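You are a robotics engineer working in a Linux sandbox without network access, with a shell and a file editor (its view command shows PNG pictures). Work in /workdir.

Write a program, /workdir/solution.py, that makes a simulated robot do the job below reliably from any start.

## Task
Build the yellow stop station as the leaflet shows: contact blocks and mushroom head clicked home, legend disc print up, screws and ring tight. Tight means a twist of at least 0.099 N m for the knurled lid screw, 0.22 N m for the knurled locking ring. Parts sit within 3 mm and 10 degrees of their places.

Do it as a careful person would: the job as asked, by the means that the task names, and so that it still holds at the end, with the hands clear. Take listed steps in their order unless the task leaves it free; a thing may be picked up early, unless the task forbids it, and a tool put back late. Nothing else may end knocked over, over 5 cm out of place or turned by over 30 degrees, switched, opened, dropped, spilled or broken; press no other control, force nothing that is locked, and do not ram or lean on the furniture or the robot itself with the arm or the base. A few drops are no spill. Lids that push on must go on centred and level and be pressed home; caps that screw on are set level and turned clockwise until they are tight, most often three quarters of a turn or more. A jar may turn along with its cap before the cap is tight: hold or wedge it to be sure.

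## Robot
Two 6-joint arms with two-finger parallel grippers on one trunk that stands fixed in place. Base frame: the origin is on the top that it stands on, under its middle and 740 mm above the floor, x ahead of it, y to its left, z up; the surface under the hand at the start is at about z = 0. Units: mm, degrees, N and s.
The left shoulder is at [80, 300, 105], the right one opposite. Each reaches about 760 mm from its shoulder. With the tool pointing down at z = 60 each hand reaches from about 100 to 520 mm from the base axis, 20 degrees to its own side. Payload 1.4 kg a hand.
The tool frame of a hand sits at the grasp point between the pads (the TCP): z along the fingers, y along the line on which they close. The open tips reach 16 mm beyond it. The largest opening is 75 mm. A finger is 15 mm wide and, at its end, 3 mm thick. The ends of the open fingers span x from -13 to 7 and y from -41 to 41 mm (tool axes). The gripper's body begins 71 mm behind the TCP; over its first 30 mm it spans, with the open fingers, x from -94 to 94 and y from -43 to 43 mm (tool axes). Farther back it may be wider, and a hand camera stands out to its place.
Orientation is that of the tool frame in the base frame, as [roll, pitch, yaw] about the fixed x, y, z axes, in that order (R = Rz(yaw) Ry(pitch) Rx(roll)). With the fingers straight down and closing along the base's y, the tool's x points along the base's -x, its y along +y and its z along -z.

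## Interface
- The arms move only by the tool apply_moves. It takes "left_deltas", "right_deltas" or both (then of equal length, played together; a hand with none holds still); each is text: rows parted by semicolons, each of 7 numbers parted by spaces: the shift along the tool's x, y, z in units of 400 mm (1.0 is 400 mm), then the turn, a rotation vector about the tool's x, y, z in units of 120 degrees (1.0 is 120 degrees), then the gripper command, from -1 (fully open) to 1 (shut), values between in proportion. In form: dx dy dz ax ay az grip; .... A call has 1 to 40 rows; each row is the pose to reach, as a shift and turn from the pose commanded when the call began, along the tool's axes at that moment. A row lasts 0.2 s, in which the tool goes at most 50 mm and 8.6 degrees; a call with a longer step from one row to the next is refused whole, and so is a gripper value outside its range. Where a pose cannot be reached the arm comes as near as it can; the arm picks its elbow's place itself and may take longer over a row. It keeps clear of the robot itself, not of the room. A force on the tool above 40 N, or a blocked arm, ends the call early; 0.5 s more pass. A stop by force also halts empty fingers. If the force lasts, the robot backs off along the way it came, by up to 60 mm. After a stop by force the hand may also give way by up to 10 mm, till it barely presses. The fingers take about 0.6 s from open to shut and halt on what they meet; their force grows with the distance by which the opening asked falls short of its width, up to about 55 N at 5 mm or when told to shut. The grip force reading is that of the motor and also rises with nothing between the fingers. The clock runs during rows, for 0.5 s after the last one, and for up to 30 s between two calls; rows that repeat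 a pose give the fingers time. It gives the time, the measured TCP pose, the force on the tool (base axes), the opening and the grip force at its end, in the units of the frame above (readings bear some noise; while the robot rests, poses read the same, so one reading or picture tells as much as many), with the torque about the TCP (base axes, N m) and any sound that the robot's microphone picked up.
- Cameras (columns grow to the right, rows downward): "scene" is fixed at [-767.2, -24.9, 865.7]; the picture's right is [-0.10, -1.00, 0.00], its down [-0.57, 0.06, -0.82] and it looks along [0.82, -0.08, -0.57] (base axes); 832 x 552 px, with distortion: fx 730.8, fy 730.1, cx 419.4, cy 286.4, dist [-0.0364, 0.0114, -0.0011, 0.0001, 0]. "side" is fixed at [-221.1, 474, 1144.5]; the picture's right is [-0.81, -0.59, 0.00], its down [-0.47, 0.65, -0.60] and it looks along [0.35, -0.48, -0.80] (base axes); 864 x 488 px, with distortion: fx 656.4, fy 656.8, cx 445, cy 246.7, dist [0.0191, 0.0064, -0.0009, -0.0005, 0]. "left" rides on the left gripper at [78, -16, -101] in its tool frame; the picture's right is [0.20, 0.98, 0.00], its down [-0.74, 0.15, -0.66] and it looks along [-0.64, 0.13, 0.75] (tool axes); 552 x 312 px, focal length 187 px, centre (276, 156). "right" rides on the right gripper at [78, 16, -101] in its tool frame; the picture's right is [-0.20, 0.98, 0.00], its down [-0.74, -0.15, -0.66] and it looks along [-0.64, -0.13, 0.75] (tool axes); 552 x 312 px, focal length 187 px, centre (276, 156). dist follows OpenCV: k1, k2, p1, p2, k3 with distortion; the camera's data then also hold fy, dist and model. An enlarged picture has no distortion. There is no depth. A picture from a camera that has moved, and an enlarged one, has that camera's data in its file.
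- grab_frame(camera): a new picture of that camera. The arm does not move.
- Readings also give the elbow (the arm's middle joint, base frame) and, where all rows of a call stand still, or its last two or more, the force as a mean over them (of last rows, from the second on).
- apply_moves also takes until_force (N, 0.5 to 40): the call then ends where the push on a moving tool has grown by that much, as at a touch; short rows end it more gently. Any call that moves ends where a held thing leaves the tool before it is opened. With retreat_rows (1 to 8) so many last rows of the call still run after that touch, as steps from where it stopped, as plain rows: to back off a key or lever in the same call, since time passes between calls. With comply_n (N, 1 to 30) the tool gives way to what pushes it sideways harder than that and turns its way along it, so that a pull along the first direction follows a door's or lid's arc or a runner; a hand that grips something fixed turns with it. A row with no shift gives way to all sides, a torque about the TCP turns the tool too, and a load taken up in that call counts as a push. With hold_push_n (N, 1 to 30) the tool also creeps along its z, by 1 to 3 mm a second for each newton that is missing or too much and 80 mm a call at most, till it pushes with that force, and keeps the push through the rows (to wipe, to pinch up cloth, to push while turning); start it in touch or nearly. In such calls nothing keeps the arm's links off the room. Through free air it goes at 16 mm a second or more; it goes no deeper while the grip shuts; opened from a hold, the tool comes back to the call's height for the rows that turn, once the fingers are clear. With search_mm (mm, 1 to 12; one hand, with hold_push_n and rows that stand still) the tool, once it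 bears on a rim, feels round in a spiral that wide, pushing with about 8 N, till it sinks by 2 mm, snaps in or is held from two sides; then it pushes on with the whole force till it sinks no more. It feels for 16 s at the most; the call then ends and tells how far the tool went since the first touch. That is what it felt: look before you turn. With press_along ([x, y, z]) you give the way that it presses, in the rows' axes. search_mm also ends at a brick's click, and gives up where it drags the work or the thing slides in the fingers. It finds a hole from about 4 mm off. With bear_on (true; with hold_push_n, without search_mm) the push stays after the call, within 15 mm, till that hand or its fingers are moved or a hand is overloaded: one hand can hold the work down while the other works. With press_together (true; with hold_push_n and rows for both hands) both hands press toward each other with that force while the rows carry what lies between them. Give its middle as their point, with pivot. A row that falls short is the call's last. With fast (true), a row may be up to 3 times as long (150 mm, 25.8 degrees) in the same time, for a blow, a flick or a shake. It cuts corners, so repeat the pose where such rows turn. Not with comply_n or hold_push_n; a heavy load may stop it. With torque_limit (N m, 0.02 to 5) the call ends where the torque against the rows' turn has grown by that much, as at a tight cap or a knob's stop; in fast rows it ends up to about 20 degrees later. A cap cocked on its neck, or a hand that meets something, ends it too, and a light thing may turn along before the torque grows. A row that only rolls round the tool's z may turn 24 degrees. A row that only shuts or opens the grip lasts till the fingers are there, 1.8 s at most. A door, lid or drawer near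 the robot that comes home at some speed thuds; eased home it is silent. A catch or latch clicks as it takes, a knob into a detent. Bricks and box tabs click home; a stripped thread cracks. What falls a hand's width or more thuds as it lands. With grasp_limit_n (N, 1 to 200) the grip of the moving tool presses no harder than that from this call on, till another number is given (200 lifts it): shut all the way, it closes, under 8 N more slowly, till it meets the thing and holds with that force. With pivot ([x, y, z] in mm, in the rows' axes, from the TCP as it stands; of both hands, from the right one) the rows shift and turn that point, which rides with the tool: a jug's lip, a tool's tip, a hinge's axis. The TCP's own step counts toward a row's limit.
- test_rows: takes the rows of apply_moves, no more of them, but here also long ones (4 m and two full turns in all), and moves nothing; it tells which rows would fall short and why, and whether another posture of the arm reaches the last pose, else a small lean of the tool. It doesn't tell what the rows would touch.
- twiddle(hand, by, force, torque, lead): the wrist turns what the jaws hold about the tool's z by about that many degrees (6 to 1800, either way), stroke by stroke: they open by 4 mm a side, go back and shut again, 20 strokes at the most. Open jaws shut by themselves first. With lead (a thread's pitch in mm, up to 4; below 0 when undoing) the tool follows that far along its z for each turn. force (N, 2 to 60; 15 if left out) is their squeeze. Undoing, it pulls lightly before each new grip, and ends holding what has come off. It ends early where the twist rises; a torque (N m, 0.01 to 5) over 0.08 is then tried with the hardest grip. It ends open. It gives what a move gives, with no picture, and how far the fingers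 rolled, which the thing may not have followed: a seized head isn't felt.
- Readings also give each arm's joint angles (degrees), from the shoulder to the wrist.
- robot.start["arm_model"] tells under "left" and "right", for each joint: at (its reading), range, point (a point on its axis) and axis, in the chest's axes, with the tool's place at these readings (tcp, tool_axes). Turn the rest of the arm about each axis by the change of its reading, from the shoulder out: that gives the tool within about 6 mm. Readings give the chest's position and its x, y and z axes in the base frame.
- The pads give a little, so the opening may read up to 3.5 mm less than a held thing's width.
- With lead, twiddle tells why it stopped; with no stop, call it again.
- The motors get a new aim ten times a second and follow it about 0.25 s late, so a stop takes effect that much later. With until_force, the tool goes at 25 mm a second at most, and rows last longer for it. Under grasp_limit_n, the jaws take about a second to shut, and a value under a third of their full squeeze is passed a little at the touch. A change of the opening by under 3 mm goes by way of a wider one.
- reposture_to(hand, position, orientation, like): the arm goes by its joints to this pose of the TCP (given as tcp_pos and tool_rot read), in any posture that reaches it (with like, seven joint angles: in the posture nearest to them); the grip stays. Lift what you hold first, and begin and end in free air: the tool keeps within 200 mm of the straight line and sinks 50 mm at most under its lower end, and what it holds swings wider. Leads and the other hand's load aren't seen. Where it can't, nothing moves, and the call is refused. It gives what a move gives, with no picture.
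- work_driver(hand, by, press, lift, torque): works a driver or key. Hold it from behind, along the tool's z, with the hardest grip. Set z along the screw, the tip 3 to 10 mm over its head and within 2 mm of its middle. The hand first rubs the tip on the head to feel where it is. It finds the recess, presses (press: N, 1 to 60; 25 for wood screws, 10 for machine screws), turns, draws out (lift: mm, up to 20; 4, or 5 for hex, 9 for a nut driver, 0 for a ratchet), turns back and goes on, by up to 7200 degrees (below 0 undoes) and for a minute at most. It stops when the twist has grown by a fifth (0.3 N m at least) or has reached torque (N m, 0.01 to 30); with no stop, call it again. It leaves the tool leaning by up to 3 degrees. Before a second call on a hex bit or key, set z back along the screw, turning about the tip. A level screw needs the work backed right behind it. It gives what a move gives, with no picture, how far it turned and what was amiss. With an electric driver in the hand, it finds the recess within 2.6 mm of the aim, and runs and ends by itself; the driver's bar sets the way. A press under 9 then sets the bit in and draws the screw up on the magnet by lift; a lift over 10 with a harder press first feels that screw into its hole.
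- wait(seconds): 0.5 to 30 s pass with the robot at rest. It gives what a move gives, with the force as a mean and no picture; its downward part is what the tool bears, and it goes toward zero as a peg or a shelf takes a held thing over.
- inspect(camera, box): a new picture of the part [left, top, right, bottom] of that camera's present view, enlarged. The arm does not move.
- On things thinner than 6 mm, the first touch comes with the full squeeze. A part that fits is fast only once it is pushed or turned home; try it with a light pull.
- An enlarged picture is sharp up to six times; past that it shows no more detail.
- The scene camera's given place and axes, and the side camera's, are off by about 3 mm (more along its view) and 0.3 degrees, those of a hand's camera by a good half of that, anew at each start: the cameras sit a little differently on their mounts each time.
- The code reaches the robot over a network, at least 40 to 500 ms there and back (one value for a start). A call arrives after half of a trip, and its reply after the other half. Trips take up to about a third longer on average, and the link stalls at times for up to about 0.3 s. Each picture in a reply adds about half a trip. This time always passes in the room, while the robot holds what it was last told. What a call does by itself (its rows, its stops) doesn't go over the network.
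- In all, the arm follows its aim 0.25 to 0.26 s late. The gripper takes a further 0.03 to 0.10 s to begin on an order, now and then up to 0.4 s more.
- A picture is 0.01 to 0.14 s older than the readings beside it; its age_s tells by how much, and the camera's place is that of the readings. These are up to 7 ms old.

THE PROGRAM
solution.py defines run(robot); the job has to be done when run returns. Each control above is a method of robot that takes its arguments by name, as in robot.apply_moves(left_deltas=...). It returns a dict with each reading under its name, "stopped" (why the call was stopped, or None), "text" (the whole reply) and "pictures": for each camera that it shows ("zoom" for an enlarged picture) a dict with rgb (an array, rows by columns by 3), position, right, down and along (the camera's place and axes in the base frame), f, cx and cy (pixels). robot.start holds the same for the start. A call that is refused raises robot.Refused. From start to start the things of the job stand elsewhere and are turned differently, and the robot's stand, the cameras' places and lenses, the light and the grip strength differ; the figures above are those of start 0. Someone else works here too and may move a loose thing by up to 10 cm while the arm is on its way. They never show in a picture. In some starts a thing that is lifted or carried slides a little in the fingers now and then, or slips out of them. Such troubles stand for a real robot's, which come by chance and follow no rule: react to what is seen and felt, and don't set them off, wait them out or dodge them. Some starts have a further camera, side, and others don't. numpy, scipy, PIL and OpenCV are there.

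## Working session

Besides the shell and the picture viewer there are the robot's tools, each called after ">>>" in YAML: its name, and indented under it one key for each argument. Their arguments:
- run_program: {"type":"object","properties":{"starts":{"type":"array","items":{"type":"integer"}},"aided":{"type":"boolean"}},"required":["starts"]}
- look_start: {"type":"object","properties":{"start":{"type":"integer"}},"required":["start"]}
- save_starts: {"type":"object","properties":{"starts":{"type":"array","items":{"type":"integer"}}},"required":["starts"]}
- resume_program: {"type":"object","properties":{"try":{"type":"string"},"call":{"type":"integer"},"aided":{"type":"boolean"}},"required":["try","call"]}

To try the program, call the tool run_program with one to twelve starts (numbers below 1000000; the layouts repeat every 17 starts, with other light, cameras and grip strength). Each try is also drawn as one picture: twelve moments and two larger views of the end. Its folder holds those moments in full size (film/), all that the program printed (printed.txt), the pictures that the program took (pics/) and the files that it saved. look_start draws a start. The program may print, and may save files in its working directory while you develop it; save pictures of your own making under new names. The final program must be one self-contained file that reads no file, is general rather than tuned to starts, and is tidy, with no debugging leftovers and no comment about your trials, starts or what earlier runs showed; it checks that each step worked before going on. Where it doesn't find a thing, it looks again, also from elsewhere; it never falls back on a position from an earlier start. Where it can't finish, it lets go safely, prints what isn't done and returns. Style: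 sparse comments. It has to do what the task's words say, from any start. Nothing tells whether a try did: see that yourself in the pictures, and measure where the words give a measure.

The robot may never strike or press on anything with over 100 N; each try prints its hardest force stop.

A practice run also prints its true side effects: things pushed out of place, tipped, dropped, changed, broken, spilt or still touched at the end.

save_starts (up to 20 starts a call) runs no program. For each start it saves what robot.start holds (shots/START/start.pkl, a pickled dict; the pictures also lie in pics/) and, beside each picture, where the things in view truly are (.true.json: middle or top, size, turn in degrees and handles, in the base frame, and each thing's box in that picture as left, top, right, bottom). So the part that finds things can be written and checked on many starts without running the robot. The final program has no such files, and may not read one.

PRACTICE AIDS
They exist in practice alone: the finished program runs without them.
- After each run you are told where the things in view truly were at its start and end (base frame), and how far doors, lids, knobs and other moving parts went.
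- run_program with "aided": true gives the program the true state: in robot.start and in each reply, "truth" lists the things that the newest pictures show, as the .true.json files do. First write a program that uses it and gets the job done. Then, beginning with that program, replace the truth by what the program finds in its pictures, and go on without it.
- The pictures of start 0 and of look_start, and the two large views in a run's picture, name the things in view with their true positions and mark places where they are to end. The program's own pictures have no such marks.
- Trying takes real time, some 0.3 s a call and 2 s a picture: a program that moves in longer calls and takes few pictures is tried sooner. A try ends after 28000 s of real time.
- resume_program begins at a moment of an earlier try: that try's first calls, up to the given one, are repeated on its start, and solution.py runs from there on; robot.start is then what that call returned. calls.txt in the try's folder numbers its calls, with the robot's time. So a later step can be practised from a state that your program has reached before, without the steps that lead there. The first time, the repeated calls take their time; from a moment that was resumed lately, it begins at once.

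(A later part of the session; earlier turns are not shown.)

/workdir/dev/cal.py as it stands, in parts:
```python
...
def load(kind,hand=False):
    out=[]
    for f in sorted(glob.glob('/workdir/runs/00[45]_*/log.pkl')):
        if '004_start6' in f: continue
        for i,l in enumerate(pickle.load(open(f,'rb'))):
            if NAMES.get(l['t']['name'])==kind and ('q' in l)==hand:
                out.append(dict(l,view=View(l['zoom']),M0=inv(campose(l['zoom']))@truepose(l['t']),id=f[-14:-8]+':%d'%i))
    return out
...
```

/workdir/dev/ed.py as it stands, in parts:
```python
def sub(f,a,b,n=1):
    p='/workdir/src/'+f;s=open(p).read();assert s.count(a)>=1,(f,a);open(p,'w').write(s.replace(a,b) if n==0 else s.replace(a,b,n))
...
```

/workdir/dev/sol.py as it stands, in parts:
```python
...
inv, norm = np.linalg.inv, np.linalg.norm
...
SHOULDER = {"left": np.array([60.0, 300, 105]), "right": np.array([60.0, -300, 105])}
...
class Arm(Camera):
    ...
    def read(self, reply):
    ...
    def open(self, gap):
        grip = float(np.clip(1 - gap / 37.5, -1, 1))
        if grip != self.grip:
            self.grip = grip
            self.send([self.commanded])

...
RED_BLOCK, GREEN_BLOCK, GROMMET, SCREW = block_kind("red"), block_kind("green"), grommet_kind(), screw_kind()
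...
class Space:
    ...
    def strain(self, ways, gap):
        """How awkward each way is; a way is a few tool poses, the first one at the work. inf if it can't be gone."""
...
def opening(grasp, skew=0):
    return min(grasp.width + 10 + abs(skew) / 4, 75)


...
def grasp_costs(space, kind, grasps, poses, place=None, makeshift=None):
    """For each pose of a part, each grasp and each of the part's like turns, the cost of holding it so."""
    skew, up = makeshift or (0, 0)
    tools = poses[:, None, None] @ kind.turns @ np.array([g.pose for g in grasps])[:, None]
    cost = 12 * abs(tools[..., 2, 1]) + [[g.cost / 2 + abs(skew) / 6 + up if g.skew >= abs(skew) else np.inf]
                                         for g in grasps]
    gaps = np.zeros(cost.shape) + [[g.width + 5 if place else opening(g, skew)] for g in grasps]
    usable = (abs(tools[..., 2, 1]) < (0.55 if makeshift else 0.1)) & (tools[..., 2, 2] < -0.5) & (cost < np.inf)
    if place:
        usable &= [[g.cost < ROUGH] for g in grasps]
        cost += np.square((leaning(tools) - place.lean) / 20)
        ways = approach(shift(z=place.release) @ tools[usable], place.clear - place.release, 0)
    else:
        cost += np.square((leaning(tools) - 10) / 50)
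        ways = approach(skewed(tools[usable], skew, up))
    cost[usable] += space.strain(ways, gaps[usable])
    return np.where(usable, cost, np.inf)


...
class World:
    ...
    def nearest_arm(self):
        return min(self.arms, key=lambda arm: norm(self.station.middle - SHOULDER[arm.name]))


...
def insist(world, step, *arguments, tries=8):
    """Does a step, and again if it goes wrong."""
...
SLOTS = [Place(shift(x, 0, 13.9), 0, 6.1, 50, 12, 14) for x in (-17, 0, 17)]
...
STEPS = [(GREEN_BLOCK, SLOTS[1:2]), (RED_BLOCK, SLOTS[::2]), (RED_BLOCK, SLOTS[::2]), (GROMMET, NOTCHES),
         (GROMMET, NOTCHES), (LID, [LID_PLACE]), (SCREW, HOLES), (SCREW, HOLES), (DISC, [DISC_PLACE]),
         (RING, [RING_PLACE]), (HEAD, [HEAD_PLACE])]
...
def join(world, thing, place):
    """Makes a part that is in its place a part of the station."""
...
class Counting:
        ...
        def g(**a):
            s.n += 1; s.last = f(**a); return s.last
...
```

```bash
cd /workdir && cat src/i_survey.py src/j_handling.py
```

```text
# ---------------------------------------------------------------------------------------------- looking round

PARTS = [BASE, LID, DISC, HEAD, RED_BLOCK, RED_BLOCK, GREEN_BLOCK, SCREW, SCREW, GROMMET, GROMMET, RING]
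LOOKOUTS = np.array([(0, -15, 100, 85, 90, 0), (0, 8, 78, 80, 90, 0), (0, 25, 55, 75, 90, 0), (0, -5, 98, 87, 90, 100),
                     (0, -5, 98, 87, 90, -100)], float)
SWING = np.eye(6)[0]


class World:
    def __init__(self, robot):
        self.robot, self.belief = robot, Belief()
        self.arms = [Arm(self, side) for side in ("right", "left")]
        self.fixed = [Camera(self, name) for name in ("scene", "side") if name in robot.start["pictures"]]
        self.things = [Thing(self.belief, kind) for kind in PARTS + [HOLDER, LEAFLET]]
        self.station, self.holder, self.leaflet = self.things[0], self.things[-2], self.things[-1]
        self.ground = [SHOULDER[arm.name][:2] for arm in self.arms] + [np.zeros(2)]
        self.visited = [arm_balls(arm, arm.joints[None], arm.gap) for arm in self.arms]
        self.filled = []

    def known(self):
        return [thing for thing in self.things if not thing.lost]

    def other(self, arm):
        return self.arms[arm is self.arms[0]]

    @property
    def nearest_arm(self):
        return min(self.arms, key=lambda arm: norm(self.station.middle - SHOULDER[arm.name]))


def find_leaflet(world, cameras):
    """Places the leaflet, and a wall behind it that keeps the arms from going further than where they began."""
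    pose = leaflet_pose(cameras)
    if pose is not None:
        back = max([85] + [(move(inv(pose), balls[0])[:, 1] + radii).max() + 3 for balls, radii in world.visited])
        world.leaflet.put(pose, np.eye(6))
        world.leaflet.bodies = LEAFLET.bodies + [slab(-900, 900, back, 500, 0, 900)]
    return pose is not None


def park(arm):
    """Tucks an arm in, then swings it as far aside as there is known to be room."""
    swings = np.arange(30, -31, -6) * np.sign(SHOULDER[arm.name][1])
    goals = TUCKED + np.outer(np.r_[arm.joints[0], swings], SWING)
    room = Space(arm.world, arm).clearance(goals, arm.gap)
    aside = goals[1 + room[1:].argmax()]
    if abs(arm.joints - aside).max() > 7:
        if room[0] > 10 and abs(arm.joints - goals[0]).max() > 7:
            arm.travel(goals[0])
        if not arm.world.leaflet.lost:
            arm.travel(aside)


def sight(arm, q, points):
    """How well the hand camera would show each point from each posture, from 0 to 1."""
    tools = np.array([arm.pose_at(joints) for joints in q])
    X = move(inv(tools @ arm.bracket), points)
    u, v = np.moveaxis(arm.whole.project(X) / arm.whole.size * 2 - 1, -1, 0)
    return (abs(u) < 0.85) * (v > -0.85) * (v < np.where(abs(u) < 0.5, -0.15, 0.5)) * np.exp(-norm(X, axis=2) / 350)


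def lookouts(world, points, count):
    """Moves the hands to one posture after another that shows most of the points not seen yet, and yields them."""
    wanted, shapes = np.ones(len(points)), [TUCKED] if world.leaflet.lost else LOOKOUTS
    postures = np.array([q + swing * SWING for q in shapes for swing in range(-90, 91, 15)])
    for _ in range(count):
        gains = np.array([sight(arm, postures, points) * (1 if arm.met else 0.4) for arm in world.arms])
        for arm, gain in zip(world.arms, gains):
            load = move(arm.load.local, arm.load.kind.balls) if arm.load else ()
            gain[Space(world, arm).clearance(postures, 75, load) < 18] = 0
            gain[(postures[:, 0] * np.sign(SHOULDER[arm.name][1]) > 0) & world.leaflet.lost] = 0
        side, k = np.unravel_index((gains @ wanted).argmax(), gains.shape[:2])
        if not gains[side, k].any():
            return
        wanted *= 1 - np.minimum(2.2 * gains[side, k], 0.9)
        world.arms[side].travel(postures[k], 75)
        yield world.arms[side]


def search(world, things):
    """Looks from one place after another, first where they were last, until the things are found."""
    def stations():
        yield from world.fixed
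        for thing in things:
            if thing.lost and thing.last is not None:
                yield from lookouts(world, np.indices((5, 5, 1)).reshape(3, -1).T * 45.0 - [90, 90, 0]
                                    + [*thing.last[:2, 3], 10], 2)
        points = np.insert(CELLS[::12, ::12].reshape(-1, 2), 2, 10, 1)
        for k, arm in enumerate(lookouts(world, points[worth_a_look(world, points)], 10)):
            yield from [arm] + (world.fixed if k % 3 == 0 else [])

    cameras = stations()
    while any(thing.lost for thing in things):
        camera = next(cameras, None)
        if camera is None:
            return False
        scan(camera)
    return True


def meet(world, arm):
    """Learns an arm's errors by looking at its fingers, and at the station from several sides."""
    station = world.station
    park(world.other(arm))
    for gap in (75, 40):
        arm.open(gap)
        arm.find_fingers()
    out = station.middle - SHOULDER[arm.name]
    for yaw, height in ((0, 130), (60, 100), (-60, 100), (0, 80)):
        poses = np.array([shift(*station.middle[:2], height + station.model.points[:, 2].max() / 2)
                          @ turn("z", np.degrees(np.arctan2(out[1], out[0]))) @ turn("y", 180 - lean)
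                          @ turn("z", -yaw) @ shift(z=-back) for back in (0, 60) for lean in (15, 30, 45, 60)])
        q = arm.joints_for(poses)
        q = q[((q > LOWEST + 2) & (q < HIGHEST - 2)).all(1)]
        q = q[Space(world, arm).clearance(q, arm.gap) > 15]
        if len(q):
            arm.travel(q[0])
            arm.met |= arm.measure(arm.view_of(station, border=25 + 2 * arm.doubt(station)), station)
            scan(arm)
            if station.lost:
                break
    if not arm.met:
        raise Trouble(f"the {arm.name} hand doesn't see the base")


def survey(world):
    """Finds what stands on the table. Parts that stay missing are sought again when their turn comes."""
    find_leaflet(world, world.fixed)
    for camera in world.fixed:
        scan(camera)
    for arm in world.arms:
        park(arm)
    if not search(world, [world.station]):
        raise Trouble("the base is not to be seen")
    meet(world, world.nearest_arm)
    ahead = [(x, y, 150) for x in (450, 550, 650) for y in range(-100, 200, 50)]
    if world.leaflet.lost and not any(find_leaflet(world, world.fixed + [hand]) for hand in lookouts(world, ahead, 5)):
        raise Trouble("the leaflet is not to be seen")
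    search(world, [thing for thing in world.things if thing.kind.sign])
    for disc in (thing for thing in world.known() if thing.kind is DISC):
        pose = holder_pose(world.fixed + list(lookouts(world, [disc.middle], 1)), disc)
        world.holder.put(pose, spread(pose, 2, 0.2, 0.1, 3))
    world.ground += [thing.pose[:2, 3] for thing in world.known()]
# ---------------------------------------------------------------------------------------------- handling parts

PADS = shift(z=TIP - 3)


def confirm(arm, *things, border=8.0):
    """Measures things anew from where the hand is. One that isn't where it should be is given up for lost."""
    view = arm.view_of(*things, border=border)
    for thing in things:
        if arm.measure(view, thing) or thing.hand and find_in_hand(arm):
            continue
        if thing.hand:
            arm.chances = 0
        else:
            thing.lose()
        raise Trouble(f"the {thing.kind.name} is not where it should be")


def find_in_hand(arm, *hunches):
    """Looks for the held part wherever it may have slid or swung to between the pads."""
    thing, view = arm.load, arm.view_of(arm.load, border=25)
    slips = [PADS @ shift(x, 0, z) @ turn("y", angle) @ inv(PADS)
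             for x, z in ((0, 0), (6, 0), (-6, 0), (0, 6), (0, -6)) for angle in range(-45, 46, 15)]
    poses = [arm.pose @ local for local in hunches] + [arm.pose @ slip @ thing.local for slip in slips]
    support, pose = arm.best_of(view, thing, poses, thing.leeway + 0.01 * np.eye(6))
    if support > thing.kind.least:
        thing.put(inv(arm.pose) @ pose, thing.leeway / 9, arm)
    return support > thing.kind.least and arm.measure(view, thing)


def withdraw(arm, rise=12.0):
    """Lifts the hand and draws it back along its fingers, as far as the arm reaches."""
    for stages in (slice(2, 4), slice(2, 3), slice(1, 2)):
        poses = approach(arm.pose, rise)[stages]
        if not np.isnan(arm.joints_for(poses)).any():
            return arm.glide(*poses)


def take(arm, thing, tool):
    """Notes that the shut fingers have drawn the part between them."""
    seen = untwist(inv(arm.pose @ PADS) @ thing.pose @ tool @ PADS)
    A = adjoint(tool @ PADS)
    thing.put(PADS @ twist(seen * [1, 0, 1, 0, 1, 0]) @ inv(tool @ PADS),
              A @ np.diag(np.square([0.7, 0.3, 0.7, 0.7, 2, 1.0])) @ A.T, arm)
    arm.load = thing


def let_go(arm, wider):
    thing, pose, arm.load = arm.load, arm.load.pose, None
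    thing.put(pose, spread(pose, 1, 1, 1, 2))
    arm.open(arm.gap + wider)


def pick(world, arm, thing, grasp, makeshift):
    def goal(stage=0):
        return approach(skewed(thing.pose @ grasp.pose, *makeshift))[stage]

    park(world.other(arm))
    arm.travel(goal(3), opening(grasp, makeshift[0]))
    planned = goal()
    if recognise(arm, thing.kind, thing.middle) is not thing and not thing.lost:
        confirm(arm, thing, border=20)
    if thing.lost or norm(untwist(inv(planned) @ goal()) * [1, 1, 1, 0.6, 0.6, 0.6]) > 9:
        raise Trouble(f"the {thing.kind.name} has been moved")
    arm.glide(goal(2))
    for _ in range(3):
        arm.settle(goal(2), 8)
        confirm(arm, thing)
        if norm((arm.pose - goal(2))[:2, 3]) < 1.5:
            break
    arm.sink(goal())
    for _ in range(3):
        log("  at grasp", (arm.pose - goal())[:3, 3])  #dbg
        if norm((arm.pose - goal())[:3, 3] * [0.5, 0.5, 1]) < 1.3:
            break
        arm.settle(goal(), 6)
    arm.shut()
    log("  shut", arm.gap, grasp.width, arm.reply[arm.name + "_grasp_force"])  #dbg
    where, as_it_lay = arm.pose, inv(arm.pose) @ thing.pose
    if arm.gap > max(1, grasp.width - 6):
        take(arm, thing, grasp.pose)
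        withdraw(arm)
        if arm.measure(arm.view_of(thing), thing) or find_in_hand(arm, as_it_lay):
            return
        arm.glide(shift(z=12) @ where)
        arm.sink(where)
        arm.load = None
    thing.lose()
    arm.open(opening(grasp, makeshift[0]))
    raise Trouble(f"the {thing.kind.name} was not grasped")


def set_down(world, arm, pose):
    def goal(stage=0):
        return approach(pose @ inv(thing.local))[stage]

    thing = arm.load
    arm.travel(goal(3))
    if not arm.measure(arm.view_of(thing), thing):
        find_in_hand(arm)
    arm.glide(goal(2))
    arm.sink(shift(z=-0.5) @ goal())
    let_go(arm, 10)
    pose = nearest_like(thing.kind, levelled(thing.kind, thing.pose), thing.pose)
    thing.put(pose, spread(pose, 2, 0.2, 0.1, 3))
    withdraw(arm)
    if recognise(arm, thing.kind, thing.middle) is not thing and not thing.lost:
        confirm(arm, thing, border=20)


def fetch(world, kind, places):
    """Gets a part into a hand so that it can go into one of the places, by way of the table if need be."""
    for _ in range(6):
        if not search(world, [world.station]):
            raise Trouble("the base is not to be seen")
        arm = next((arm for arm in world.arms if arm.load), None)
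        if arm is None:
            things = [thing for thing in world.things if thing.kind is kind]
            for camera in world.fixed:
                scan(camera)
            search(world, things + [world.station])
            things = [thing for thing in things if not thing.lost]
            if not things or world.station.lost:
                raise Trouble(f"the {kind.name} or the base is not to be seen")
            thing = min(things, key=lambda thing: norm(thing.middle - world.station.middle))
            arm, grasp, makeshift, direct = choose_grasp(world, thing, places)
            if not arm.met:
                meet(world, arm)
                continue
            arm.chances = 3 * direct
            pick(world, arm, thing, grasp, makeshift)
        place, pose = choose_target(world, arm, places)
        if place:
            return arm, place, pose
        set_down(world, arm, pose)
    raise Trouble(f"the {kind.name} can't be grasped as it has to be")


def recover(world):
    """Gets the hands clear after a step that went wrong."""
    for arm in world.arms:
        with contextlib.suppress(Trouble):
            if arm.grip == 1 and not arm.load:
                arm.open(arm.gap + 8)
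            if arm.pose[2, 3] < 70 or Space(world, arm).clearance(arm.joints[None], arm.gap)[0] < 10:
                withdraw(arm, 20)
            if arm.met:
                scan(arm)


def insist(world, step, *arguments, tries=8):
    """Does a step, and again if it goes wrong."""
    for left in reversed(range(tries)):
        try:
            return step(world, *arguments)
        except Trouble as trouble:
            print(f"{trouble}; {'trying again' if left else 'giving up'}")
            log("TROUBLE", trouble, "t=%.0f" % max(arm.reply["clock"] for arm in world.arms))  #dbg
            recover(world)
            if not left:
                raise
```

```bash
cd /workdir && cat src/k_job.py src/z_debug.py build.py dev/stub.py; ls dev
```

```text
# ---------------------------------------------------------------------------------------------- the job

SLOTS = [Place(shift(x, 0, 13.9), 0, 6.1, 50, 12, 14) for x in (-17, 0, 17)]
NOTCHES = [Place(shift(x, 0, 23.4), 11.5, 18.6, 37, 12, 0) for x in (-35.6, 35.6)]
LID_PLACE = Place(shift(z=43), 0, 5, 22, 12, 15)
HOLES = [Place(shift(s * 28, s * 27, 77), 14, 33.6, 42, 20, 0) for s in (1, -1)]
DISC_PLACE = Place(shift(z=77), 7.5, 14.3, 33, 12, 0)
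RING_PLACE = Place(shift(z=79), 9.5, 12.3, 31, 5, 0)
HEAD_PLACE = Place(shift(z=92.7), 0, 9.8, 18, 12, 20)
STEPS = [(GREEN_BLOCK, SLOTS[1:2]), (RED_BLOCK, SLOTS[::2]), (RED_BLOCK, SLOTS[::2]), (GROMMET, NOTCHES),
         (GROMMET, NOTCHES), (LID, [LID_PLACE]), (SCREW, HOLES), (SCREW, HOLES), (DISC, [DISC_PLACE]),
         (RING, [RING_PLACE]), (HEAD, [HEAD_PLACE])]

# Width and height of the pinch, how high the part stands on the start of its thread, the turn from there to its
# seat, and the twist in N m to leave it with.
Thread = collections.namedtuple("Thread", "width height start angle twist")
THREADS = {SCREW: Thread(15.4, 4, 3, 1450, 0.16), RING: Thread(31.3, 3, 9.5, 2200, 0.29)}
ROLL_FRICTION = SLACK[5] * STIFFNESS[5]


def offset(world, thing, place):
    """How a part stands to its place: the shift of its lowest point and its turn."""
    seat, foot = world.station.pose @ place.pose, shift(z=thing.model.points[:, 2].min())
    return untwist(inv(seat @ foot) @ nearest_like(thing.kind, thing.pose, seat) @ foot)


def offer(world, arm, place, goal):
    """Brings the held part in line with its place, just above where it enters."""
    thing = arm.load
    arm.travel(goal(place.clear + 3))
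    confirm(arm, world.station, thing, border=15)
    arm.settle(goal(place.clear + 3), 6)
    confirm(arm, world.station, thing)
    arm.glide(goal(place.clear), goal(place.entry + 5), speed=0.2)
    for count in range(8):
        arm.settle(goal(place.entry + 4))
        thing.loosen(np.diag(np.square([0.05, 0.05, 0.05, 0.1, 0.1, 0.1])))
        confirm(arm, world.station, thing)
        miss = offset(world, thing, place)
        log("  miss", miss)  #dbg
        if norm(miss[:2]) < 0.7 + 0.2 * count and abs(miss[3:5 if thing.kind.round else 6]).max() < 1.3:
            return
    raise Trouble(f"the {thing.kind.name} doesn't come in line with its place")


def lower(world, arm, place, goal):
    """Lets the held part down into its place and presses it home if it needs that."""
    thing, arm.clicked = arm.load, False
    for height in [place.entry - 6] * (place.entry > place.release + 12) + [place.release]:
        for effort in (1, 1.5, 2):
            arm.sink(goal(height + 1 - 2 * effort))
            if place.force:
                arm.press(thing.pose[:3, 3], effort * place.force)
            confirm(arm, world.station, thing)
            log("  lowered", height, offset(world, thing, place), arm.clicked)  #dbg
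            down = offset(world, thing, place)[2] < min(height + 3, (height + place.entry) / 2)
            if down and (arm.clicked or not place.force or thing.kind is LID):
                break
        if not down:
            raise Trouble(f"the {thing.kind.name} doesn't go in")
    if place.force and thing.kind is not LID and not arm.clicked:
        before = arm.pose[2, 3]
        arm.press(thing.pose[:3, 3], -6)
        if arm.pose[2, 3] > before + 3:
            raise Trouble(f"the {thing.kind.name} doesn't click home")


def height_of(world, arm, thing, place):
    """How high a loose part stands above its place; inf if it isn't in line with it."""
    seat = nearest_like(thing.kind, world.station.pose @ place.pose, thing.pose)
    thing.put(seat, thing.leeway)
    view = arm.view_of(world.station, thing, border=12)
    arm.measure(view, world.station)
    seat = nearest_like(thing.kind, world.station.pose @ place.pose, seat)
    poses = shift(z=np.arange(0, place.entry + 2, 2.5)) @ seat
    support, pose = arm.best_of(view, thing, poses, np.diag(np.square([0.8, 0.8, 1.2, 1.5, 1.5, 1])))
    thing.put(pose, spread(pose, 1, 1, 1, 2))
    log("  height", thing.kind.name, "%.2f" % support, offset(world, thing, place))  #dbg
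    return offset(world, thing, place)[2] if support > thing.kind.least - 0.1 else np.inf


def put_in(world, kind, places):
    """Fetches a part and leaves it in one of the places, a threaded one on the start of its thread."""
    def goal(height):
        return world.station.pose @ shift(z=height) @ place.pose @ like @ inv(thing.local)

    arm, place, like = fetch(world, kind, places)
    thing = arm.load
    arm.chances -= 1
    offer(world, arm, place, goal)
    clear = goal(place.clear)
    try:
        lower(world, arm, place, goal)
    except Trouble:
        arm.glide(shift(z=clear[2, 3] - arm.pose[2, 3]) @ arm.pose)
        raise
    let_go(arm, 7)
    withdraw(arm, 20)
    if not place.force and kind is not RING:
        height = height_of(world, arm, thing, place)
        if height > (THREADS[kind].start if kind in THREADS else 0) + 2.5:
            if height == np.inf:
                thing.lose()
            raise Trouble(f"the {kind.name} has not dropped into its place")
    return thing, place


def widest_stroke(world, arm, thing, place, thread):
    """Pinches about a part's axis, 3 degrees apart, that make the widest clockwise turn there is room for."""
    tools = np.array([place.pose @ pinch(thread.height, azimuth, 0) for azimuth in range(180, -180, -3)])
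    ways = np.stack([shift(z=up) @ world.station.pose @ tools for up in (-1, 5)])
    free = Space(world, arm, [thing]).strain(ways, thread.width + 9) < 4
    order = np.roll(np.arange(len(free)), -free.argmin())
    runs = [list(run) for ok, run in itertools.groupby(order, free.__getitem__) if ok]
    if max(map(len, runs), default=0) < 20:
        raise Trouble(f"there is no room to turn the {thing.kind.name}")
    return tools[max(runs, key=len)]


def wring(arm, path, twist):
    """Turns on in small steps, with the hardest grip and bearing down, and tells whether the twist was reached."""
    lead, felt = arm.lead(arm.pose[:3, 3], 8), []
    arm.shut()
    arm.send(path[0] + np.outer([0.3, 0.7, 1], lead))
    for joints in path[1:]:
        arm.send([joints + lead])
        felt.append(arm.reply[arm.name + "_ft_torque"][2] - ROLL_FRICTION)
        if len(felt) > 2 and min(np.mean(felt[-3:]), felt[-1]) > twist or len(felt) > 7 and max(felt) < 0.4 * twist:
            break
    log("  wring", np.array(felt), "z %.1f" % arm.pose[2, 3])  #dbg
    arm.send(np.linspace(arm.commanded, arm.joints, 3)[1:])
    return np.mean(felt[-3:]) > twist


def screw_down(world, thing, place):
    """Runs a part down its thread stroke by stroke and tightens it."""
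    def joints(poses, up=0.0):
        return arm.joints_for(shift(z=up) @ world.station.pose @ poses)

    thread, limit, turned = THREADS[thing.kind], 0.1, 0
    if not search(world, [world.station]):
        raise Trouble("the base is not to be seen")
    arm = world.nearest_arm
    park(world.other(arm))
    tools, gap = widest_stroke(world, arm, thing, place, thread), thread.width + 9
    arm.open(gap)
    above = next((up for up in (26, 22, 18) if not np.isnan(joints(tools[0], up)).any()), 14)
    arm.travel(joints(tools[0], above))
    confirm(arm, world.station, border=15)
    arm.settle(shift(z=above) @ world.station.pose @ tools[0], 6)
    arm.sink(world.station.pose @ tools[0], 20)
    for _ in range(30):
        path = joints(tools, -1)
        arm.shut(28)
        if abs(arm.gap - thread.width) > 4:
            raise Trouble(f"the {thing.kind.name} is not between the fingers")
        free = arm.send(arm.rows_along(path, 3.4), fast=True, torque_limit=limit)
        reached = abs(path[:, 5] - arm.joints[5]).argmin()
        turned += 3 * reached
        log("  stroke", turned, free, arm.gap, arm.reply[arm.name + "_ft_torque"], "t=%.0f" % arm.reply["clock"])  #dbg
        arm.open(gap)
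        arm.send(arm.rows_along(joints(tools[max(reached, 1)::-1], 1), 3.4), fast=True)
        world.station.loosen(spread(world.station.pose, 0.3, 0, 0, 0.5))
        arm.measure(arm.view_of(world.station), world.station)
        if free and turned < 1.2 * thread.angle:
            continue
        arm.settle(world.station.pose @ tools[0], 6)
        tight = wring(arm, joints(tools[0] @ turn("z", np.arange(0, 50, 2))), thread.twist)
        arm.open(gap)
        if tight:
            arm.glide(shift(z=above) @ arm.pose)
            height_of(world, arm, thing, place)  #dbg
            return
        if turned > 1.7 * thread.angle:
            break
        limit += 0.02
        arm.settle(world.station.pose @ tools[0], 6)
    raise Trouble(f"the {thing.kind.name} doesn't get tight")


def join(world, thing, place):
    """Makes a part that is in its place a part of the station."""
    station, solids, sign = world.station, world.station.model.solids, world.station.kind.sign
    if thing.kind is LID:
        solids, sign = [solids[0], box(-37, 37, -36, 36, 10, 43, "black", weight=0)], LID.sign._replace(height=68)
        station.loosen(spread(station.pose, 0.5, 1, 0.5, 0.5))
    station.kind = Kind(BASE.name, solids + [solid.moved(place.pose) for solid in thing.model.solids],
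                        station.bodies + carried(thing.bodies, place.pose), sign, 2, least=BASE.least)
    station.model, station.bodies = station.kind.model, station.kind.bodies
    station.loosen(spread(station.pose, 0.3, 0, 0, 0.3))
    world.things.remove(thing)
    world.filled.append(place)


def assemble(world):
    for kind, places in STEPS[len(world.filled):]:
        places = [place for place in places if not any(place is filled for filled in world.filled)]
        thing, place = insist(world, put_in, kind, places)
        if kind in THREADS:
            insist(world, screw_down, thing, place, tries=3)
        join(world, thing, place)
        checkpoint(world, "DONE " + kind.name)  #dbg


def stand_clear(world):
    """Sets down whatever a hand still holds and takes both hands away."""
    for arm in world.arms:
        with contextlib.suppress(Trouble):
            if arm.load:
                arm.chances = 0
                set_down(world, arm, choose_target(world, arm, STEPS[len(world.filled)][1])[1])
        with contextlib.suppress(Trouble):
            park(arm)


def run(robot):
    robot = Counting(robot)  #dbg
    world = debug_world(robot)  #dbg
    if world is None:  #dbg
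      world = World(robot)  #dbg
      debug_setup(world)  #dbg
    try:
        if not any(arm.met for arm in world.arms):  #dbg
          insist(world, survey, tries=3)  #dbg
          debug_survey(world)  #dbg
        assemble(world)
    except Trouble as trouble:
        missing = ", ".join(kind.name for kind, _ in STEPS[len(world.filled):])
        print(f"Not done, as {trouble}: {missing}")
    stand_clear(world)
    log("END", len(world.filled), "t=%.0f" % max(arm.reply["clock"] for arm in world.arms), "cpu %.0f" % time.process_time())  #dbg
import pickle, time, os
from PIL import Image
np.set_printoptions(precision=2, suppress=True, linewidth=220)
DBG = dict(n=0, log=None, save=True)
def log(*a):
    if DBG['log'] is None: DBG['log'] = open('log.txt', 'w', buffering=1)
    print(*a, file=DBG['log'])
def overlay(view, fit):
    im = (255 * (view.rgb / 255.)**0.7).astype(np.uint8); o = fit.outline
    if len(o.points):
        ok = (o.strength * np.exp(-0.5 * (o.misses(fit.pose) / 1.5)**4)).max(1) if hasattr(o, 'found') else np.zeros(len(o.points))
        for (x, y), s in zip(np.round(o.pixels(fit.pose)).astype(int), ok):
            if 0 <= y < im.shape[0] and 0 <= x < im.shape[1]: im[y, x] = (0, 255, 0) if s > 0.4 else (255, 0, 255)
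    return im
def debug_fit(cam, view, thing, fit, good, loose=False):
    DBG['n'] += 1; name = thing.kind.name if thing else 'fingers'
    log('  fit%03d' % DBG['n'], cam.name, name + ('(held)' if thing and thing.hand else ''), ('ok' if good else 'BAD')+' LOOSE'*int(loose), 's=%.2f z=%.1f len=%d' % (fit.support, fit.surprise, fit.length), untwist(inv(fit.guess) @ fit.pose))
    if DBG['save']:
        os.makedirs('fits', exist_ok=True); im = overlay(view, fit)
        cv2.putText(im, '%d %s %.2f' % (DBG['n'], name, fit.support), (3, 14), 0, 0.5, (255, 0, 0), 1)
        Image.fromarray(im).save('fits/%03d.jpg' % DBG['n'], quality=92, subsampling=0)
def debug_send(arm, played):
    if played and sounds(arm.reply): log('  SOUND', arm.name, arm.reply['clock'], sounds(arm.reply))
    if not played: log('  STOP', arm.name, arm.reply['clock'], arm.reply['stopped'], [l for l in arm.reply['text'].split('\n') if 'reach' in l], arm.reply[arm.name + '_contact_force'])
def sounds(r):
    return [l for l in r['text'].split('\n') if not l.startswith(('left', 'right', 'clock', 'chest'))]
import sys, types
class Counting:
    def __init__(s, robot): s.r = robot; s.n = 0; s.start = robot.start; s.Refused = robot.Refused
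    def __getattr__(s, k):
        f = getattr(s.r, k)
        def g(**a):
            s.n += 1; s.last = f(**a); return s.last
        return g
class _P(pickle.Pickler):
    def persistent_id(s, o):
        if isinstance(o, Counting): return ('robot',)
        if isinstance(o, (Kind, Place, type, types.FunctionType)):
            for k, v in globals().items():
                if v is o and (k.isupper() or getattr(v, '__module__', 0) == Kind.__module__): return ('g', k)
                if isinstance(v, list) and k.isupper():
                    for i, u in enumerate(v):
                        if u is o: return ('l', k, i)
def checkpoint(w, name, *extra):
    n = w.robot.n
    with open('ck_%d.pkl' % n, 'wb') as f: _P(f).dump((w, n, extra))
    log('CHECKPOINT', n, name, 't=%.0f' % max(a.reply['clock'] for a in w.arms))
def restore(robot):
    class U(pickle.Unpickler):
        def persistent_load(s, p): return robot if p[0] == 'robot' else globals()[p[1]] if p[0] == 'g' else globals()[p[1]][p[2]]
    w, robot.n, extra = U(open(open('/workdir/dev/resume.txt').read().strip(), 'rb')).load()
    return (w,) + extra
def debug_hunch(view, kind, score, fit, eye):
    P = eye @ fit.pose
    if DBG.get('hunch'): log('      hunch', kind.name, P[:3, 3], 'up %.1f yaw %.0f' % (P[2, 2], np.degrees(np.arctan2(P[1, 1], P[0, 1])) - 90), 'tpl %.2f sup %.2f' % (score, fit.support))
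def debug_recognise(cam, view, kind, spot, others, pose, merit):
    log('    rec', cam.name, kind.name, spot, 'merit %.2f' % merit, '' if pose is None else pose[:3, 3])
    if DBG.get('rec'):
        os.makedirs('rec', exist_ok=True); DBG['r'] = DBG.get('r', 0) + 1
        pic = dict(rgb=view.rgb, f=view.focal, cx=view.centre[0] + .5, cy=view.centre[1] + .5)
        pickle.dump((cam.name, pic, cam.eye, cam.tone, kind.name, spot, [([(s.points, s.material, s.weight, s.crease) for s in m.solids], p) for m, p in others[-2:]], merit), open('rec/%03d.pkl' % DBG['r'], 'wb'))
def start_number(): return int(os.getcwd().split('start')[-1])
def debug_world(robot):
    if robot.start.get('clock', 0) > 0 or 'pictures' not in robot.start or 'scene' not in robot.start['pictures']: return restore(robot)[0]
def debug_setup(w):
    if os.path.exists('/workdir/dev/noside') and start_number() % 2 == 0: w.fixed = w.fixed[:1]
    log('START', start_number(), 'layout', start_number() % 17, [c.name for c in w.fixed])
def debug_survey(w):
    exec(open('/workdir/dev/stub.py').read(), globals()); compare(w); checkpoint(w, 'survey')
import sys,glob,re
final='final' in sys.argv
files=sorted(glob.glob('/workdir/src/[a-y]_*.py'))
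extra=[a for a in sys.argv[1:] if a.endswith('.py')]
text='\n\n'.join(open(f).read().rstrip('\n')+'\n' for f in files+([] if final else ['/workdir/src/z_debug.py'])+extra)
if final: text=''.join(l for l in text.splitlines(True) if not l.rstrip().endswith('#dbg'))
open('/workdir/dev/sol.py' if 'lib' in sys.argv else '/workdir/solution.py','w').write(text)
if 'lib' not in sys.argv and not final and not extra: open('/workdir/dev/sol.py','w').write(text)
compile(text,'solution','exec');print(len(text.splitlines()),'lines')
KINDS={'stop station base':BASE,'stop station lid':LID,'red block':RED_BLOCK,'green block':GREEN_BLOCK,'cable grommet':GROMMET,'knurled lid screw':SCREW,'knurled locking ring':RING,'mushroom head':HEAD,'legend disc':DISC,'screw holder':HOLDER,'stop station leaflet':LEAFLET}
LAYOUTS=pickle.load(open('/workdir/dev/layouts.pkl','rb'))
def true_pose(t,kind):
    c=np.array(t['centre'],float)
    if kind is SCREW:
        R=turn('z',t['yaw'])@turn('x',90);c=c+R[:3,:3]@[0,0,10];return shift(c[0],c[1],7.7)@turn('z',t['yaw']-90)@turn('y',90)
    return shift(c[0],c[1],30 if kind is DISC else 0)@turn('z',t['yaw'])
def populate(w,layout):
    for t in LAYOUTS[layout]:
        k=KINDS[t['name']];th=[u for u in w.things if u.kind is k and u.anchor is None][0];P=true_pose(t,k);th.put(P,spread(P,1,.2,.1,1));w.ground.append(P[:2,3])
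    P=w.leaflet.pose;back = max([85] + [(move(inv(P), balls[0])[:, 1] + radii).max() + 3 for balls, radii in w.visited])
    w.leaflet.bodies = LEAFLET.bodies + [slab(-900, 900, back, 500, 0, 900)]
def compare(w):
    lay=int(os.getcwd().split('start')[-1])%17;out=[];T=[(KINDS[t['name']],true_pose(t,KINDS[t['name']])) for t in LAYOUTS[lay]]
    E=[P for k,P in T if k is BASE][0][:3,3]-w.station.pose[:3,3]
    for th in w.things:
        if th.anchor is None: out.append(th.kind.name+' MISSING');continue
        P=min([P for k,P in T if k is th.kind],key=lambda P:norm(P[:3,3]-th.pose[:3,3]));d=th.pose[:3,3]+E-P[:3,3]
        a=min(norm(untwist(inv(P@M)@th.pose)[3:]) for M in th.kind.turns)
        out.append('%s %.0f/%.0f%s'%(th.kind.name[:4],norm(d[:2]),a*(not th.kind.round or a>12),' WRONG' if norm(d[:2])>15 or a>15 else ''))
    log('SURVEY',lay,E.round(),'t=%.0f n=%d'%(w.arms[0].reply['clock'],w.robot.n),*out)
__pycache__
an1.py
an2.py
an3.py
an4.py
an5.py
an6.py
an7.py
cal.py
cal2.py
cal3.py
cal4.py
ed.py
eng.py
env.sh
kin.py
lay.py
layouts.pkl
mklay.py
mv.py
noside
old_job.py
pic.py
resume.txt
shapes.py
sol.py
stub.py
t1.py
t2.py
tleaf.py
tmap.py
tplan.py
tsweep.py
vlog.py
x1.py
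x2.py
x3.py
x4.py
x5.py
```

```bash
cd /workdir && cat dev/ed.py dev/env.sh; grep -v ' ok s=0.[789]' runs/023_start3/log.txt | grep -v ' rec ' | head -90 | cut -c1-200; ls runs/023_start3 | head -30; cat runs/023_start3/printed.txt; cat runs/023_start2/printed.txt
```

```text
def sub(f,a,b,n=1):
    p='/workdir/src/'+f;s=open(p).read();assert s.count(a)>=1,(f,a);open(p,'w').write(s.replace(a,b) if n==0 else s.replace(a,b,n))
def cut(f,a,b,new):
    "replace from the start of a up to the start of b"
    p='/workdir/src/'+f;s=open(p).read();i=s.index(a);j=len(s) if b is None else s.index(b,i+1);open(p,'w').write(s[:i]+new+s[j:])
export OMP_NUM_THREADS=1 OPENBLAS_NUM_THREADS=1 MALLOC_MMAP_THRESHOLD_=400000000 MALLOC_TRIM_THRESHOLD_=800000000 PYTHONPATH=$PYTHONPATH:/workdir/dev:/workdir
START 3 layout 3 ['scene', 'side']
  leaflet [564.77  16.   -45.36] [1.06 1.22]
SURVEY 3 [0. 2. 0.] t=51 n=49 base 0/0 lid 1/1 lege 0/0 mush 1/0 red  1/0 red  1/0 gree 2/0 scre 1/0 scre 1/0 grom 1/0 grom 1/1 ring 2/0 hold 4/5 leaf 2/1
CHECKPOINT 49 survey t=51
  plan green block [ 231.52 -165.19    0.  ] right total 3.6 direct lean 12 w 33.6 0.0 None tilt -0.00
  at grasp [-0.29  0.15 -0.13]
  shut 33.0 33.6 51.2
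  target 0 3.6
  miss [-1.4   2.13 10.51  0.22  0.1  -0.01]
  miss [ 0.91  0.63  9.93  0.15 -0.16  0.25]
  miss [-0.89  0.62  9.41  0.05  0.25 -0.07]
  SOUND right 94.2 ['heard: snap']
  press 14 F [1.38, 0.34, 13.5] z 55.8 ['heard: snap']
  lowered 0 [-0.29  0.12  0.26 -0.15 -0.01 -0.08] True
CHECKPOINT 78 DONE green block t=100
  plan red block [292.5  -39.99  -0.  ] right total 4.6 direct lean 12 w 33.6 0.0 None tilt 0.00
  at grasp [0.12 1.02 1.58]
  at grasp [1.5  1.06 1.32]
  at grasp [ 0.46 -0.26 -1.84]
  shut 32.8 33.6 51.1
  target 1 4.2
  miss [-0.58  0.61  9.88  0.14  0.26  0.2 ]
  miss [ 0.63 -0.62 10.48  0.04  0.03  0.01]
  SOUND right 146.5 ['heard: snap']
  press 14 F [2.78, 0.35, 15.91] z 52.9 ['heard: snap']
  lowered 0 [ 0.1   0.21 -0.21  0.07 -0.28 -0.19] True
CHECKPOINT 108 DONE red block t=152
  plan red block [324.55  15.87  -0.01] right total 4.7 direct lean 12 w 33.6 0.0 None tilt -0.00
  at grasp [-0.48 -1.48 -1.69]
  at grasp [-0.78 -1.3  -1.4 ]
  at grasp [-1.01 -0.56 -0.87]
  shut 33.2 33.6 51.5
  target 0 4.7
  miss [-1.54  1.25  9.3   0.33  0.32  0.16]
  miss [ 0.28 -0.16  9.96  0.03 -0.11  0.06]
  SOUND right 195.4 ['heard: snap']
  press 14 F [-0.39, 0.51, 12.24] z 53.6 ['heard: snap']
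  lowered 0 [ 0.07  0.08 -0.16 -0.01 -0.23 -0.36] True
CHECKPOINT 137 DONE red block t=201
  plan grommet [ 440.11 -134.71    0.  ] right total 3.8 direct lean 12 w 21 0.0 None tilt 0.00
  at grasp [ 0.41 -0.27  1.25]
  shut 20.1 21 50.8
  target 1 3.6
  miss [ 1.02  0.39 23.23 -0.04 -0.46 -0.03]
  miss [ 0.82  0.57 23.3   0.09 -0.23  0.08]
  miss [-0.97  1.09 22.13  0.18  0.24  0.12]
  miss [ 0.13  0.4  22.72  0.13  0.    0.04]
  lowered 11.5 [ 0.47 -0.02 12.65 -0.18 -0.22  0.07] False
    best_of grommet [0.85 0.81 0.8  0.43 0.43 0.43 0.41 0.33 0.3 ]
  height grommet 0.85 [-0.01 -0.04  0.04 -0.06  0.16 -0.07]
CHECKPOINT 167 DONE grommet t=248
  plan grommet [238.81 -37.25   0.  ] right total 4.2 direct lean 12 w 21 0.0 None tilt 0.00
  at grasp [ 0.35 -0.59  0.41]
  shut 20.0 21 51.0
  target 0 4.0
  miss [-0.15  1.46 23.99  0.23  0.04  0.22]
  miss [-0.21  0.52 24.05  0.05  0.05  0.17]
  lowered 11.5 [ 0.06 -0.24 12.18 -0.02 -0.05  0.03] False
    best_of grommet [0.97 0.97 0.96 0.44 0.45 0.44 0.33 0.33 0.33]
  height grommet 0.97 [-0.29  0.07  0.4  -0.23 -0.71  0.01]
CHECKPOINT 193 DONE grommet t=292
  plan lid [ 459.15 -445.93   -0.  ] right total 3.6 direct lean 12 w 20.6 0.0 None tilt -0.00
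  fit096 right lid BAD s=0.00 z=0.0 len=439 [ 0. -0.  0.  0. -0.  0.]
TROUBLE the lid is not where it should be t=300
  plan lid [ 437.34 -359.79   -0.06] right total 3.6 direct lean 12 w 20.6 0.0 None tilt -0.00
  at grasp [ 0.07  0.31 -2.48]
  at grasp [-0.53 -0.9  -1.79]
  at grasp [ 0.38  1.21 -1.6 ]
  shut 20.7 20.6 51.0
  target 0 3.5
  miss [-0.63  1.35  8.58  0.26  0.09  0.18]
  miss [-0.85  0.82  9.34  0.14  0.11  0.3 ]
  miss [-0.43 -0.05 10.44  0.06  0.09  0.03]
  press 15 F [-0.47, -0.41, 14.8] z 95.8 []
  lowered 0 [ 0.67 -0.9   4.86 -0.2  -0.59 -0.53] False
  press 22.5 F [2.39, -0.16, 21.05] z 90.1 []
  lowered 0 [-0.68  1.03 -0.63  0.52  0.31 -0.33] False
CHECKPOINT 240 DONE lid t=364
  plan screw [ 293.36 -127.09    7.7 ] right total 9.3 direct lean -35 w 15.4 0.0 None tilt 0.00
  at grasp [-0.82 -1.88 -2.03]
  at grasp [-0.17  0.18 -0.1 ]
  shut 14.6 15.4 50.7
  target 0 6.5
  miss [-1.37  0.51 36.47  0.09  0.15 -0.26]
  miss [ 0.28  0.68 38.27  0.03 -0.05  0.26]
  lowered 27.6 [ 0.39 -0.56 27.81 -0.09 -0.21 -0.17] False
  fit130 right base ok LOOSE s=0.68 z=0.5 len=384 [-0.44  0.31 -0.05 -0.08 -0.05  0.52]
  lowered 14 [ 1.15 -0.84 14.2  -0.   -0.38 -0.62] False
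    best_of screw [0.64 0.61 0.55 0.43 0.34 0.23 0.21 0.19 0.21 0.19 0.19 0.15 0.17 0.17 0.19]
  fit133 right screw ok s=0.64 z=0.7 len=61 [ 0.2  -0.36  0.6  -0.14  0.24 -0.01]
calls.txt
ck_108.pkl
ck_137.pkl
ck_167.pkl
ck_193.pkl
ck_240.pkl
ck_316.pkl
ck_419.pkl
ck_445.pkl
ck_49.pkl
ck_536.pkl
ck_561.pkl
ck_78.pkl
film
film.png
fits
log.txt
pics
printed.txt
solution.py
the lid is not where it should be; trying again
the red block doesn't go in; trying again
the red block doesn't go in; trying again
the red block doesn't go in; trying again
the screw is not where it should be; trying again
the ring slipped out of the fingers; trying again
the ring or the base is not to be seen; trying again
the ring or the base is not to be seen; trying again
the ring or the base is not to be seen; trying again
the ring or the base is not to be seen; trying again
the ring or the base is not to be seen; trying again
the ring or the base is not to be seen; trying again
the ring or the base is not to be seen; giving up
Not done, as the ring or the base is not to be seen: ring, mushroom head
```

```bash
cd /workdir && cat dev/tplan.py; python3 - <<'E'
import pickle
L=pickle.load(open('/workdir/dev/layouts.pkl','rb'))
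for i in range(17):
    print(i,' '.join('%s(%d,%d)'%(t['name'].split()[-1][:4],t['centre'][0],t['centre'][1]) for t in L[i]))
E
```

```text
exec(open('/workdir/dev/sol.py').read());exec(open('/workdir/dev/stub.py').read())
import sys
class R: pass
for s in map(int,sys.argv[1:]):
    r=R();r.start=pickle.load(open(f'/workdir/shots/{s}/start.pkl','rb'));w=World(r);populate(w,s%17);w.belief.mean[w.arms[0].stand]=[float(os.environ.get('DX',0)),float(os.environ.get('DY',0)),0];t0=time.time()
    for a in w.arms: a.joints=TUCKED+[-30 if a.name=='right' else 10,0,0,0,0,0]
    min(w.arms,key=lambda a:norm(w.station.middle-SHOULDER[a.name])).met=True
    print('== layout',s,w.station.pose[:2,3]);out=[]
    for kind,places in STEPS:
        th=min([t for t in w.things if t.kind is kind],key=lambda t:norm(t.middle-w.station.middle));places=[p for p in places if not any(p is u for u in w.filled)];o=kind.name[:5];pl=None
        for k in range(5):
            try:
                L=[];log=lambda *a:L.append(a);arm,g,sk,direct=choose_grasp(w,th,places);arm.met=True
                P=th.pose;arm.joints,q0=arm.joints_for(P@g.pose),arm.joints;th.put(inv(arm.pose)@P,np.eye(6),arm);arm.load=th;arm.gap=g.width;arm.chances=3*direct
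                pl,M=choose_target(w,arm,places)
            except Trouble as e: o+=' FAIL@'+str(th.pose[:2,3])+str(e);arm.load=None;break
            finally: arm.load=None;arm.joints=q0
            o+=' %s%s/%s%s'%(arm.name[0],L[0][4][6:],L[0][6][5:],('*' if g.cost>=ROUGH else '')+(str(sk)+L[0][-1] if any(sk) else ''))
            if pl: break
            th.put(M,np.eye(6))
        join(w,th,pl or places[0]);out.append(o)
    print('  ',' | '.join(out),'%.0fs'%(time.time()-t0))
0 base(303,-132) grom(180,-248) grom(343,2) lid(305,-316) disc(547,-170) bloc(188,37) bloc(244,-24) bloc(137,-93) scre(114,-204) scre(487,-312) ring(393,-243) head(104,41) hold(519,-135) leaf(525,63)
1 base(392,-185) grom(581,-196) grom(208,-38) lid(525,-410) disc(599,-309) bloc(513,-127) bloc(324,-86) bloc(281,-386) scre(442,-325) ring(234,-251) head(138,-163) hold(568,-277) leaf(546,38) scre(604,-508)
2 base(330,-224) grom(426,-382) grom(281,-94) lid(202,-393) disc(576,-313) bloc(217,-32) bloc(113,-76) bloc(183,-122) scre(240,-154) scre(453,-477) ring(617,-460) head(157,-244) leaf(471,21) hold(537,-289)
3 base(380,-214) grom(440,-133) grom(239,-36) lid(459,-444) disc(576,-224) bloc(323,17) bloc(230,-163) bloc(291,-38) scre(443,-54) scre(303,-128) ring(608,-407) head(70,-77) hold(551,-186) leaf(563,18)
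4 base(367,-121) grom(190,2) grom(182,-50) lid(224,-216) disc(590,-229) bloc(87,70) bloc(264,-42) bloc(384,-244) scre(319,-476) scre(408,-357) ring(537,-454) head(266,26) hold(549,-209) leaf(520,67)
5 base(369,-103) grom(267,-332) grom(50,-81) lid(342,-461) disc(600,-345) bloc(249,-194) bloc(211,-81) bloc(372,-286) scre(461,-515) scre(460,-216) ring(574,-495) head(223,45) leaf(570,11) hold(584,-302)
6 base(282,-148) grom(426,-131) grom(73,40) lid(370,-382) disc(489,-288) bloc(140,-12) bloc(126,-217) bloc(168,-300) scre(565,-245) scre(655,-213) ring(288,-296) head(104,-117) hold(462,-252) leaf(493,14)
7 base(329,-306) grom(365,-156) grom(433,-88) lid(403,-493) disc(606,-383) bloc(495,-258) bloc(294,-139) bloc(140,-3) scre(561,-231) scre(510,-154) ring(535,-467) head(285,-59) hold(565,-365) leaf(582,-1)
8 base(282,74) grom(378,215) grom(398,95) lid(443,-248) disc(432,-126) bloc(186,219) bloc(470,376) bloc(312,265) scre(165,-100) scre(340,-133) ring(326,-227) head(427,251) hold(434,-81) leaf(584,120)
9 base(305,83) grom(451,148) grom(204,317) lid(321,-208) disc(453,-119) bloc(204,253) bloc(288,380) bloc(186,-1) scre(440,106) scre(155,-189) ring(343,-96) head(176,378) hold(448,-74) leaf(610,84)
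10 base(400,-129) grom(239,-86) grom(305,-24) lid(382,-464) disc(601,-388) bloc(210,-11) bloc(79,-131) bloc(323,-232) scre(451,-273) scre(580,-193) ring(356,-341) head(273,-284) hold(578,-349) leaf(606,-17)
11 base(403,-191) grom(353,-16) grom(334,-247) lid(300,-324) disc(616,-300) bloc(204,-299) bloc(307,-106) bloc(236,-263) scre(217,-199) scre(538,-345) ring(467,-300) head(188,41) hold(584,-269) leaf(508,30)
12 base(288,-193) grom(217,-44) grom(115,60) lid(279,-409) disc(507,-387) bloc(290,-45) bloc(303,-3) bloc(89,-73) scre(204,-295) scre(339,-539) ring(401,-126) head(175,-73) hold(492,-345) leaf(490,0)
13 base(361,-163) grom(321,-269) grom(214,-40) lid(224,-397) disc(602,-250) bloc(212,-157) bloc(281,-236) bloc(408,-262) scre(690,-281) scre(290,-316) ring(509,-452) head(294,15) hold(561,-233) leaf(533,42)
14 base(259,-305) grom(270,-12) grom(345,-13) lid(381,-372) disc(524,-259) bloc(368,-108) bloc(370,-268) bloc(229,-155) scre(604,-446) scre(318,-183) ring(488,-480) head(68,92) hold(486,-235) leaf(603,-10)
15 base(378,-187) grom(547,-156) grom(410,-46) lid(417,-453) disc(577,-294) bloc(236,-14) bloc(501,-129) bloc(439,-90) scre(314,-106) scre(733,-292) ring(536,-363) head(344,-14) hold(542,-265) leaf(610,-31)
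16 base(371,-143) grom(386,10) grom(468,-243) lid(382,-406) disc(617,-273) bloc(288,-45) bloc(187,5) bloc(155,-33) scre(453,-319) scre(222,-83) ring(628,-394) head(148,-137) hold(582,-244) leaf(549,32)
```

```bash
cd /workdir && . dev/env.sh && ls shots/*/pics | grep -c side.png; ls shots | wc -l; python3 - <<'E'
from ed import *
sub('g_planning.py','''    gaps = np.zeros(cost.shape) + [[g.width + 5 if place else opening(g, skew)] for g in grasps]
''','''    gaps = np.zeros(cost.shape) + [[g.width + 5 if place else opening(g, skew)] for g in grasps]
''')
sub('g_planning.py','''    cost[usable] += space.strain(ways, gaps[usable])
''','''    cost[usable] += np.max([space.strain(ways, gaps[usable] - less) for less in ((0, 6) if place else (0,))], 0)
''')
sub('k_job.py','''STEPS = [(GREEN_BLOCK, SLOTS[1:2]), (RED_BLOCK, SLOTS[::2]), (RED_BLOCK, SLOTS[::2]),''','''STEPS = [(RED_BLOCK, SLOTS[::2]), (GREEN_BLOCK, SLOTS[1:2]), (RED_BLOCK, SLOTS[::2]),''')
sub('k_job.py','''def assemble(world):
    for kind, places in STEPS[len(world.filled):]:
        places = [place for place in places if not any(place is filled for filled in world.filled)]
        thing, place = insist(world, put_in, kind, places)
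''','''def vacant(world, places):
    """The places that are still free. The slots are filled from the near end, as the fingers are broad on the far side."""
    places = [place for place in places if not any(place is filled for filled in world.filled)]
    places.sort(key=lambda place: norm((world.station.pose @ place.pose)[:3, 3] - SHOULDER[world.nearest_arm.name]))
    return places if world.filled else places[:1]


def assemble(world):
    for kind, places in STEPS[len(world.filled):]:
        thing, place = insist(world, put_in, kind, vacant(world, places))
''')
s=open('dev/tplan.py').read().replace("places=[p for p in places if not any(p is u for u in w.filled)]","places=vacant(w,places)")
open('dev/tplan.py','w').write(s)
E
python3 build.py && /usr/bin/time -v python3 dev/tplan.py 0 1 2 3 4 5 6 7 8 9 10 11 12 13 14 15 16 2>&1 | grep -v '^\s[A-Z]' | cut -c1-330; python3 - <<'E'
import resource
exec(open('/workdir/dev/sol.py').read())
print(resource.getrusage(0).ru_maxrss/1e3)
E
```

```text
34
34
1933 lines
bash: line 58: /usr/bin/time: No such file or directory
96.896
```

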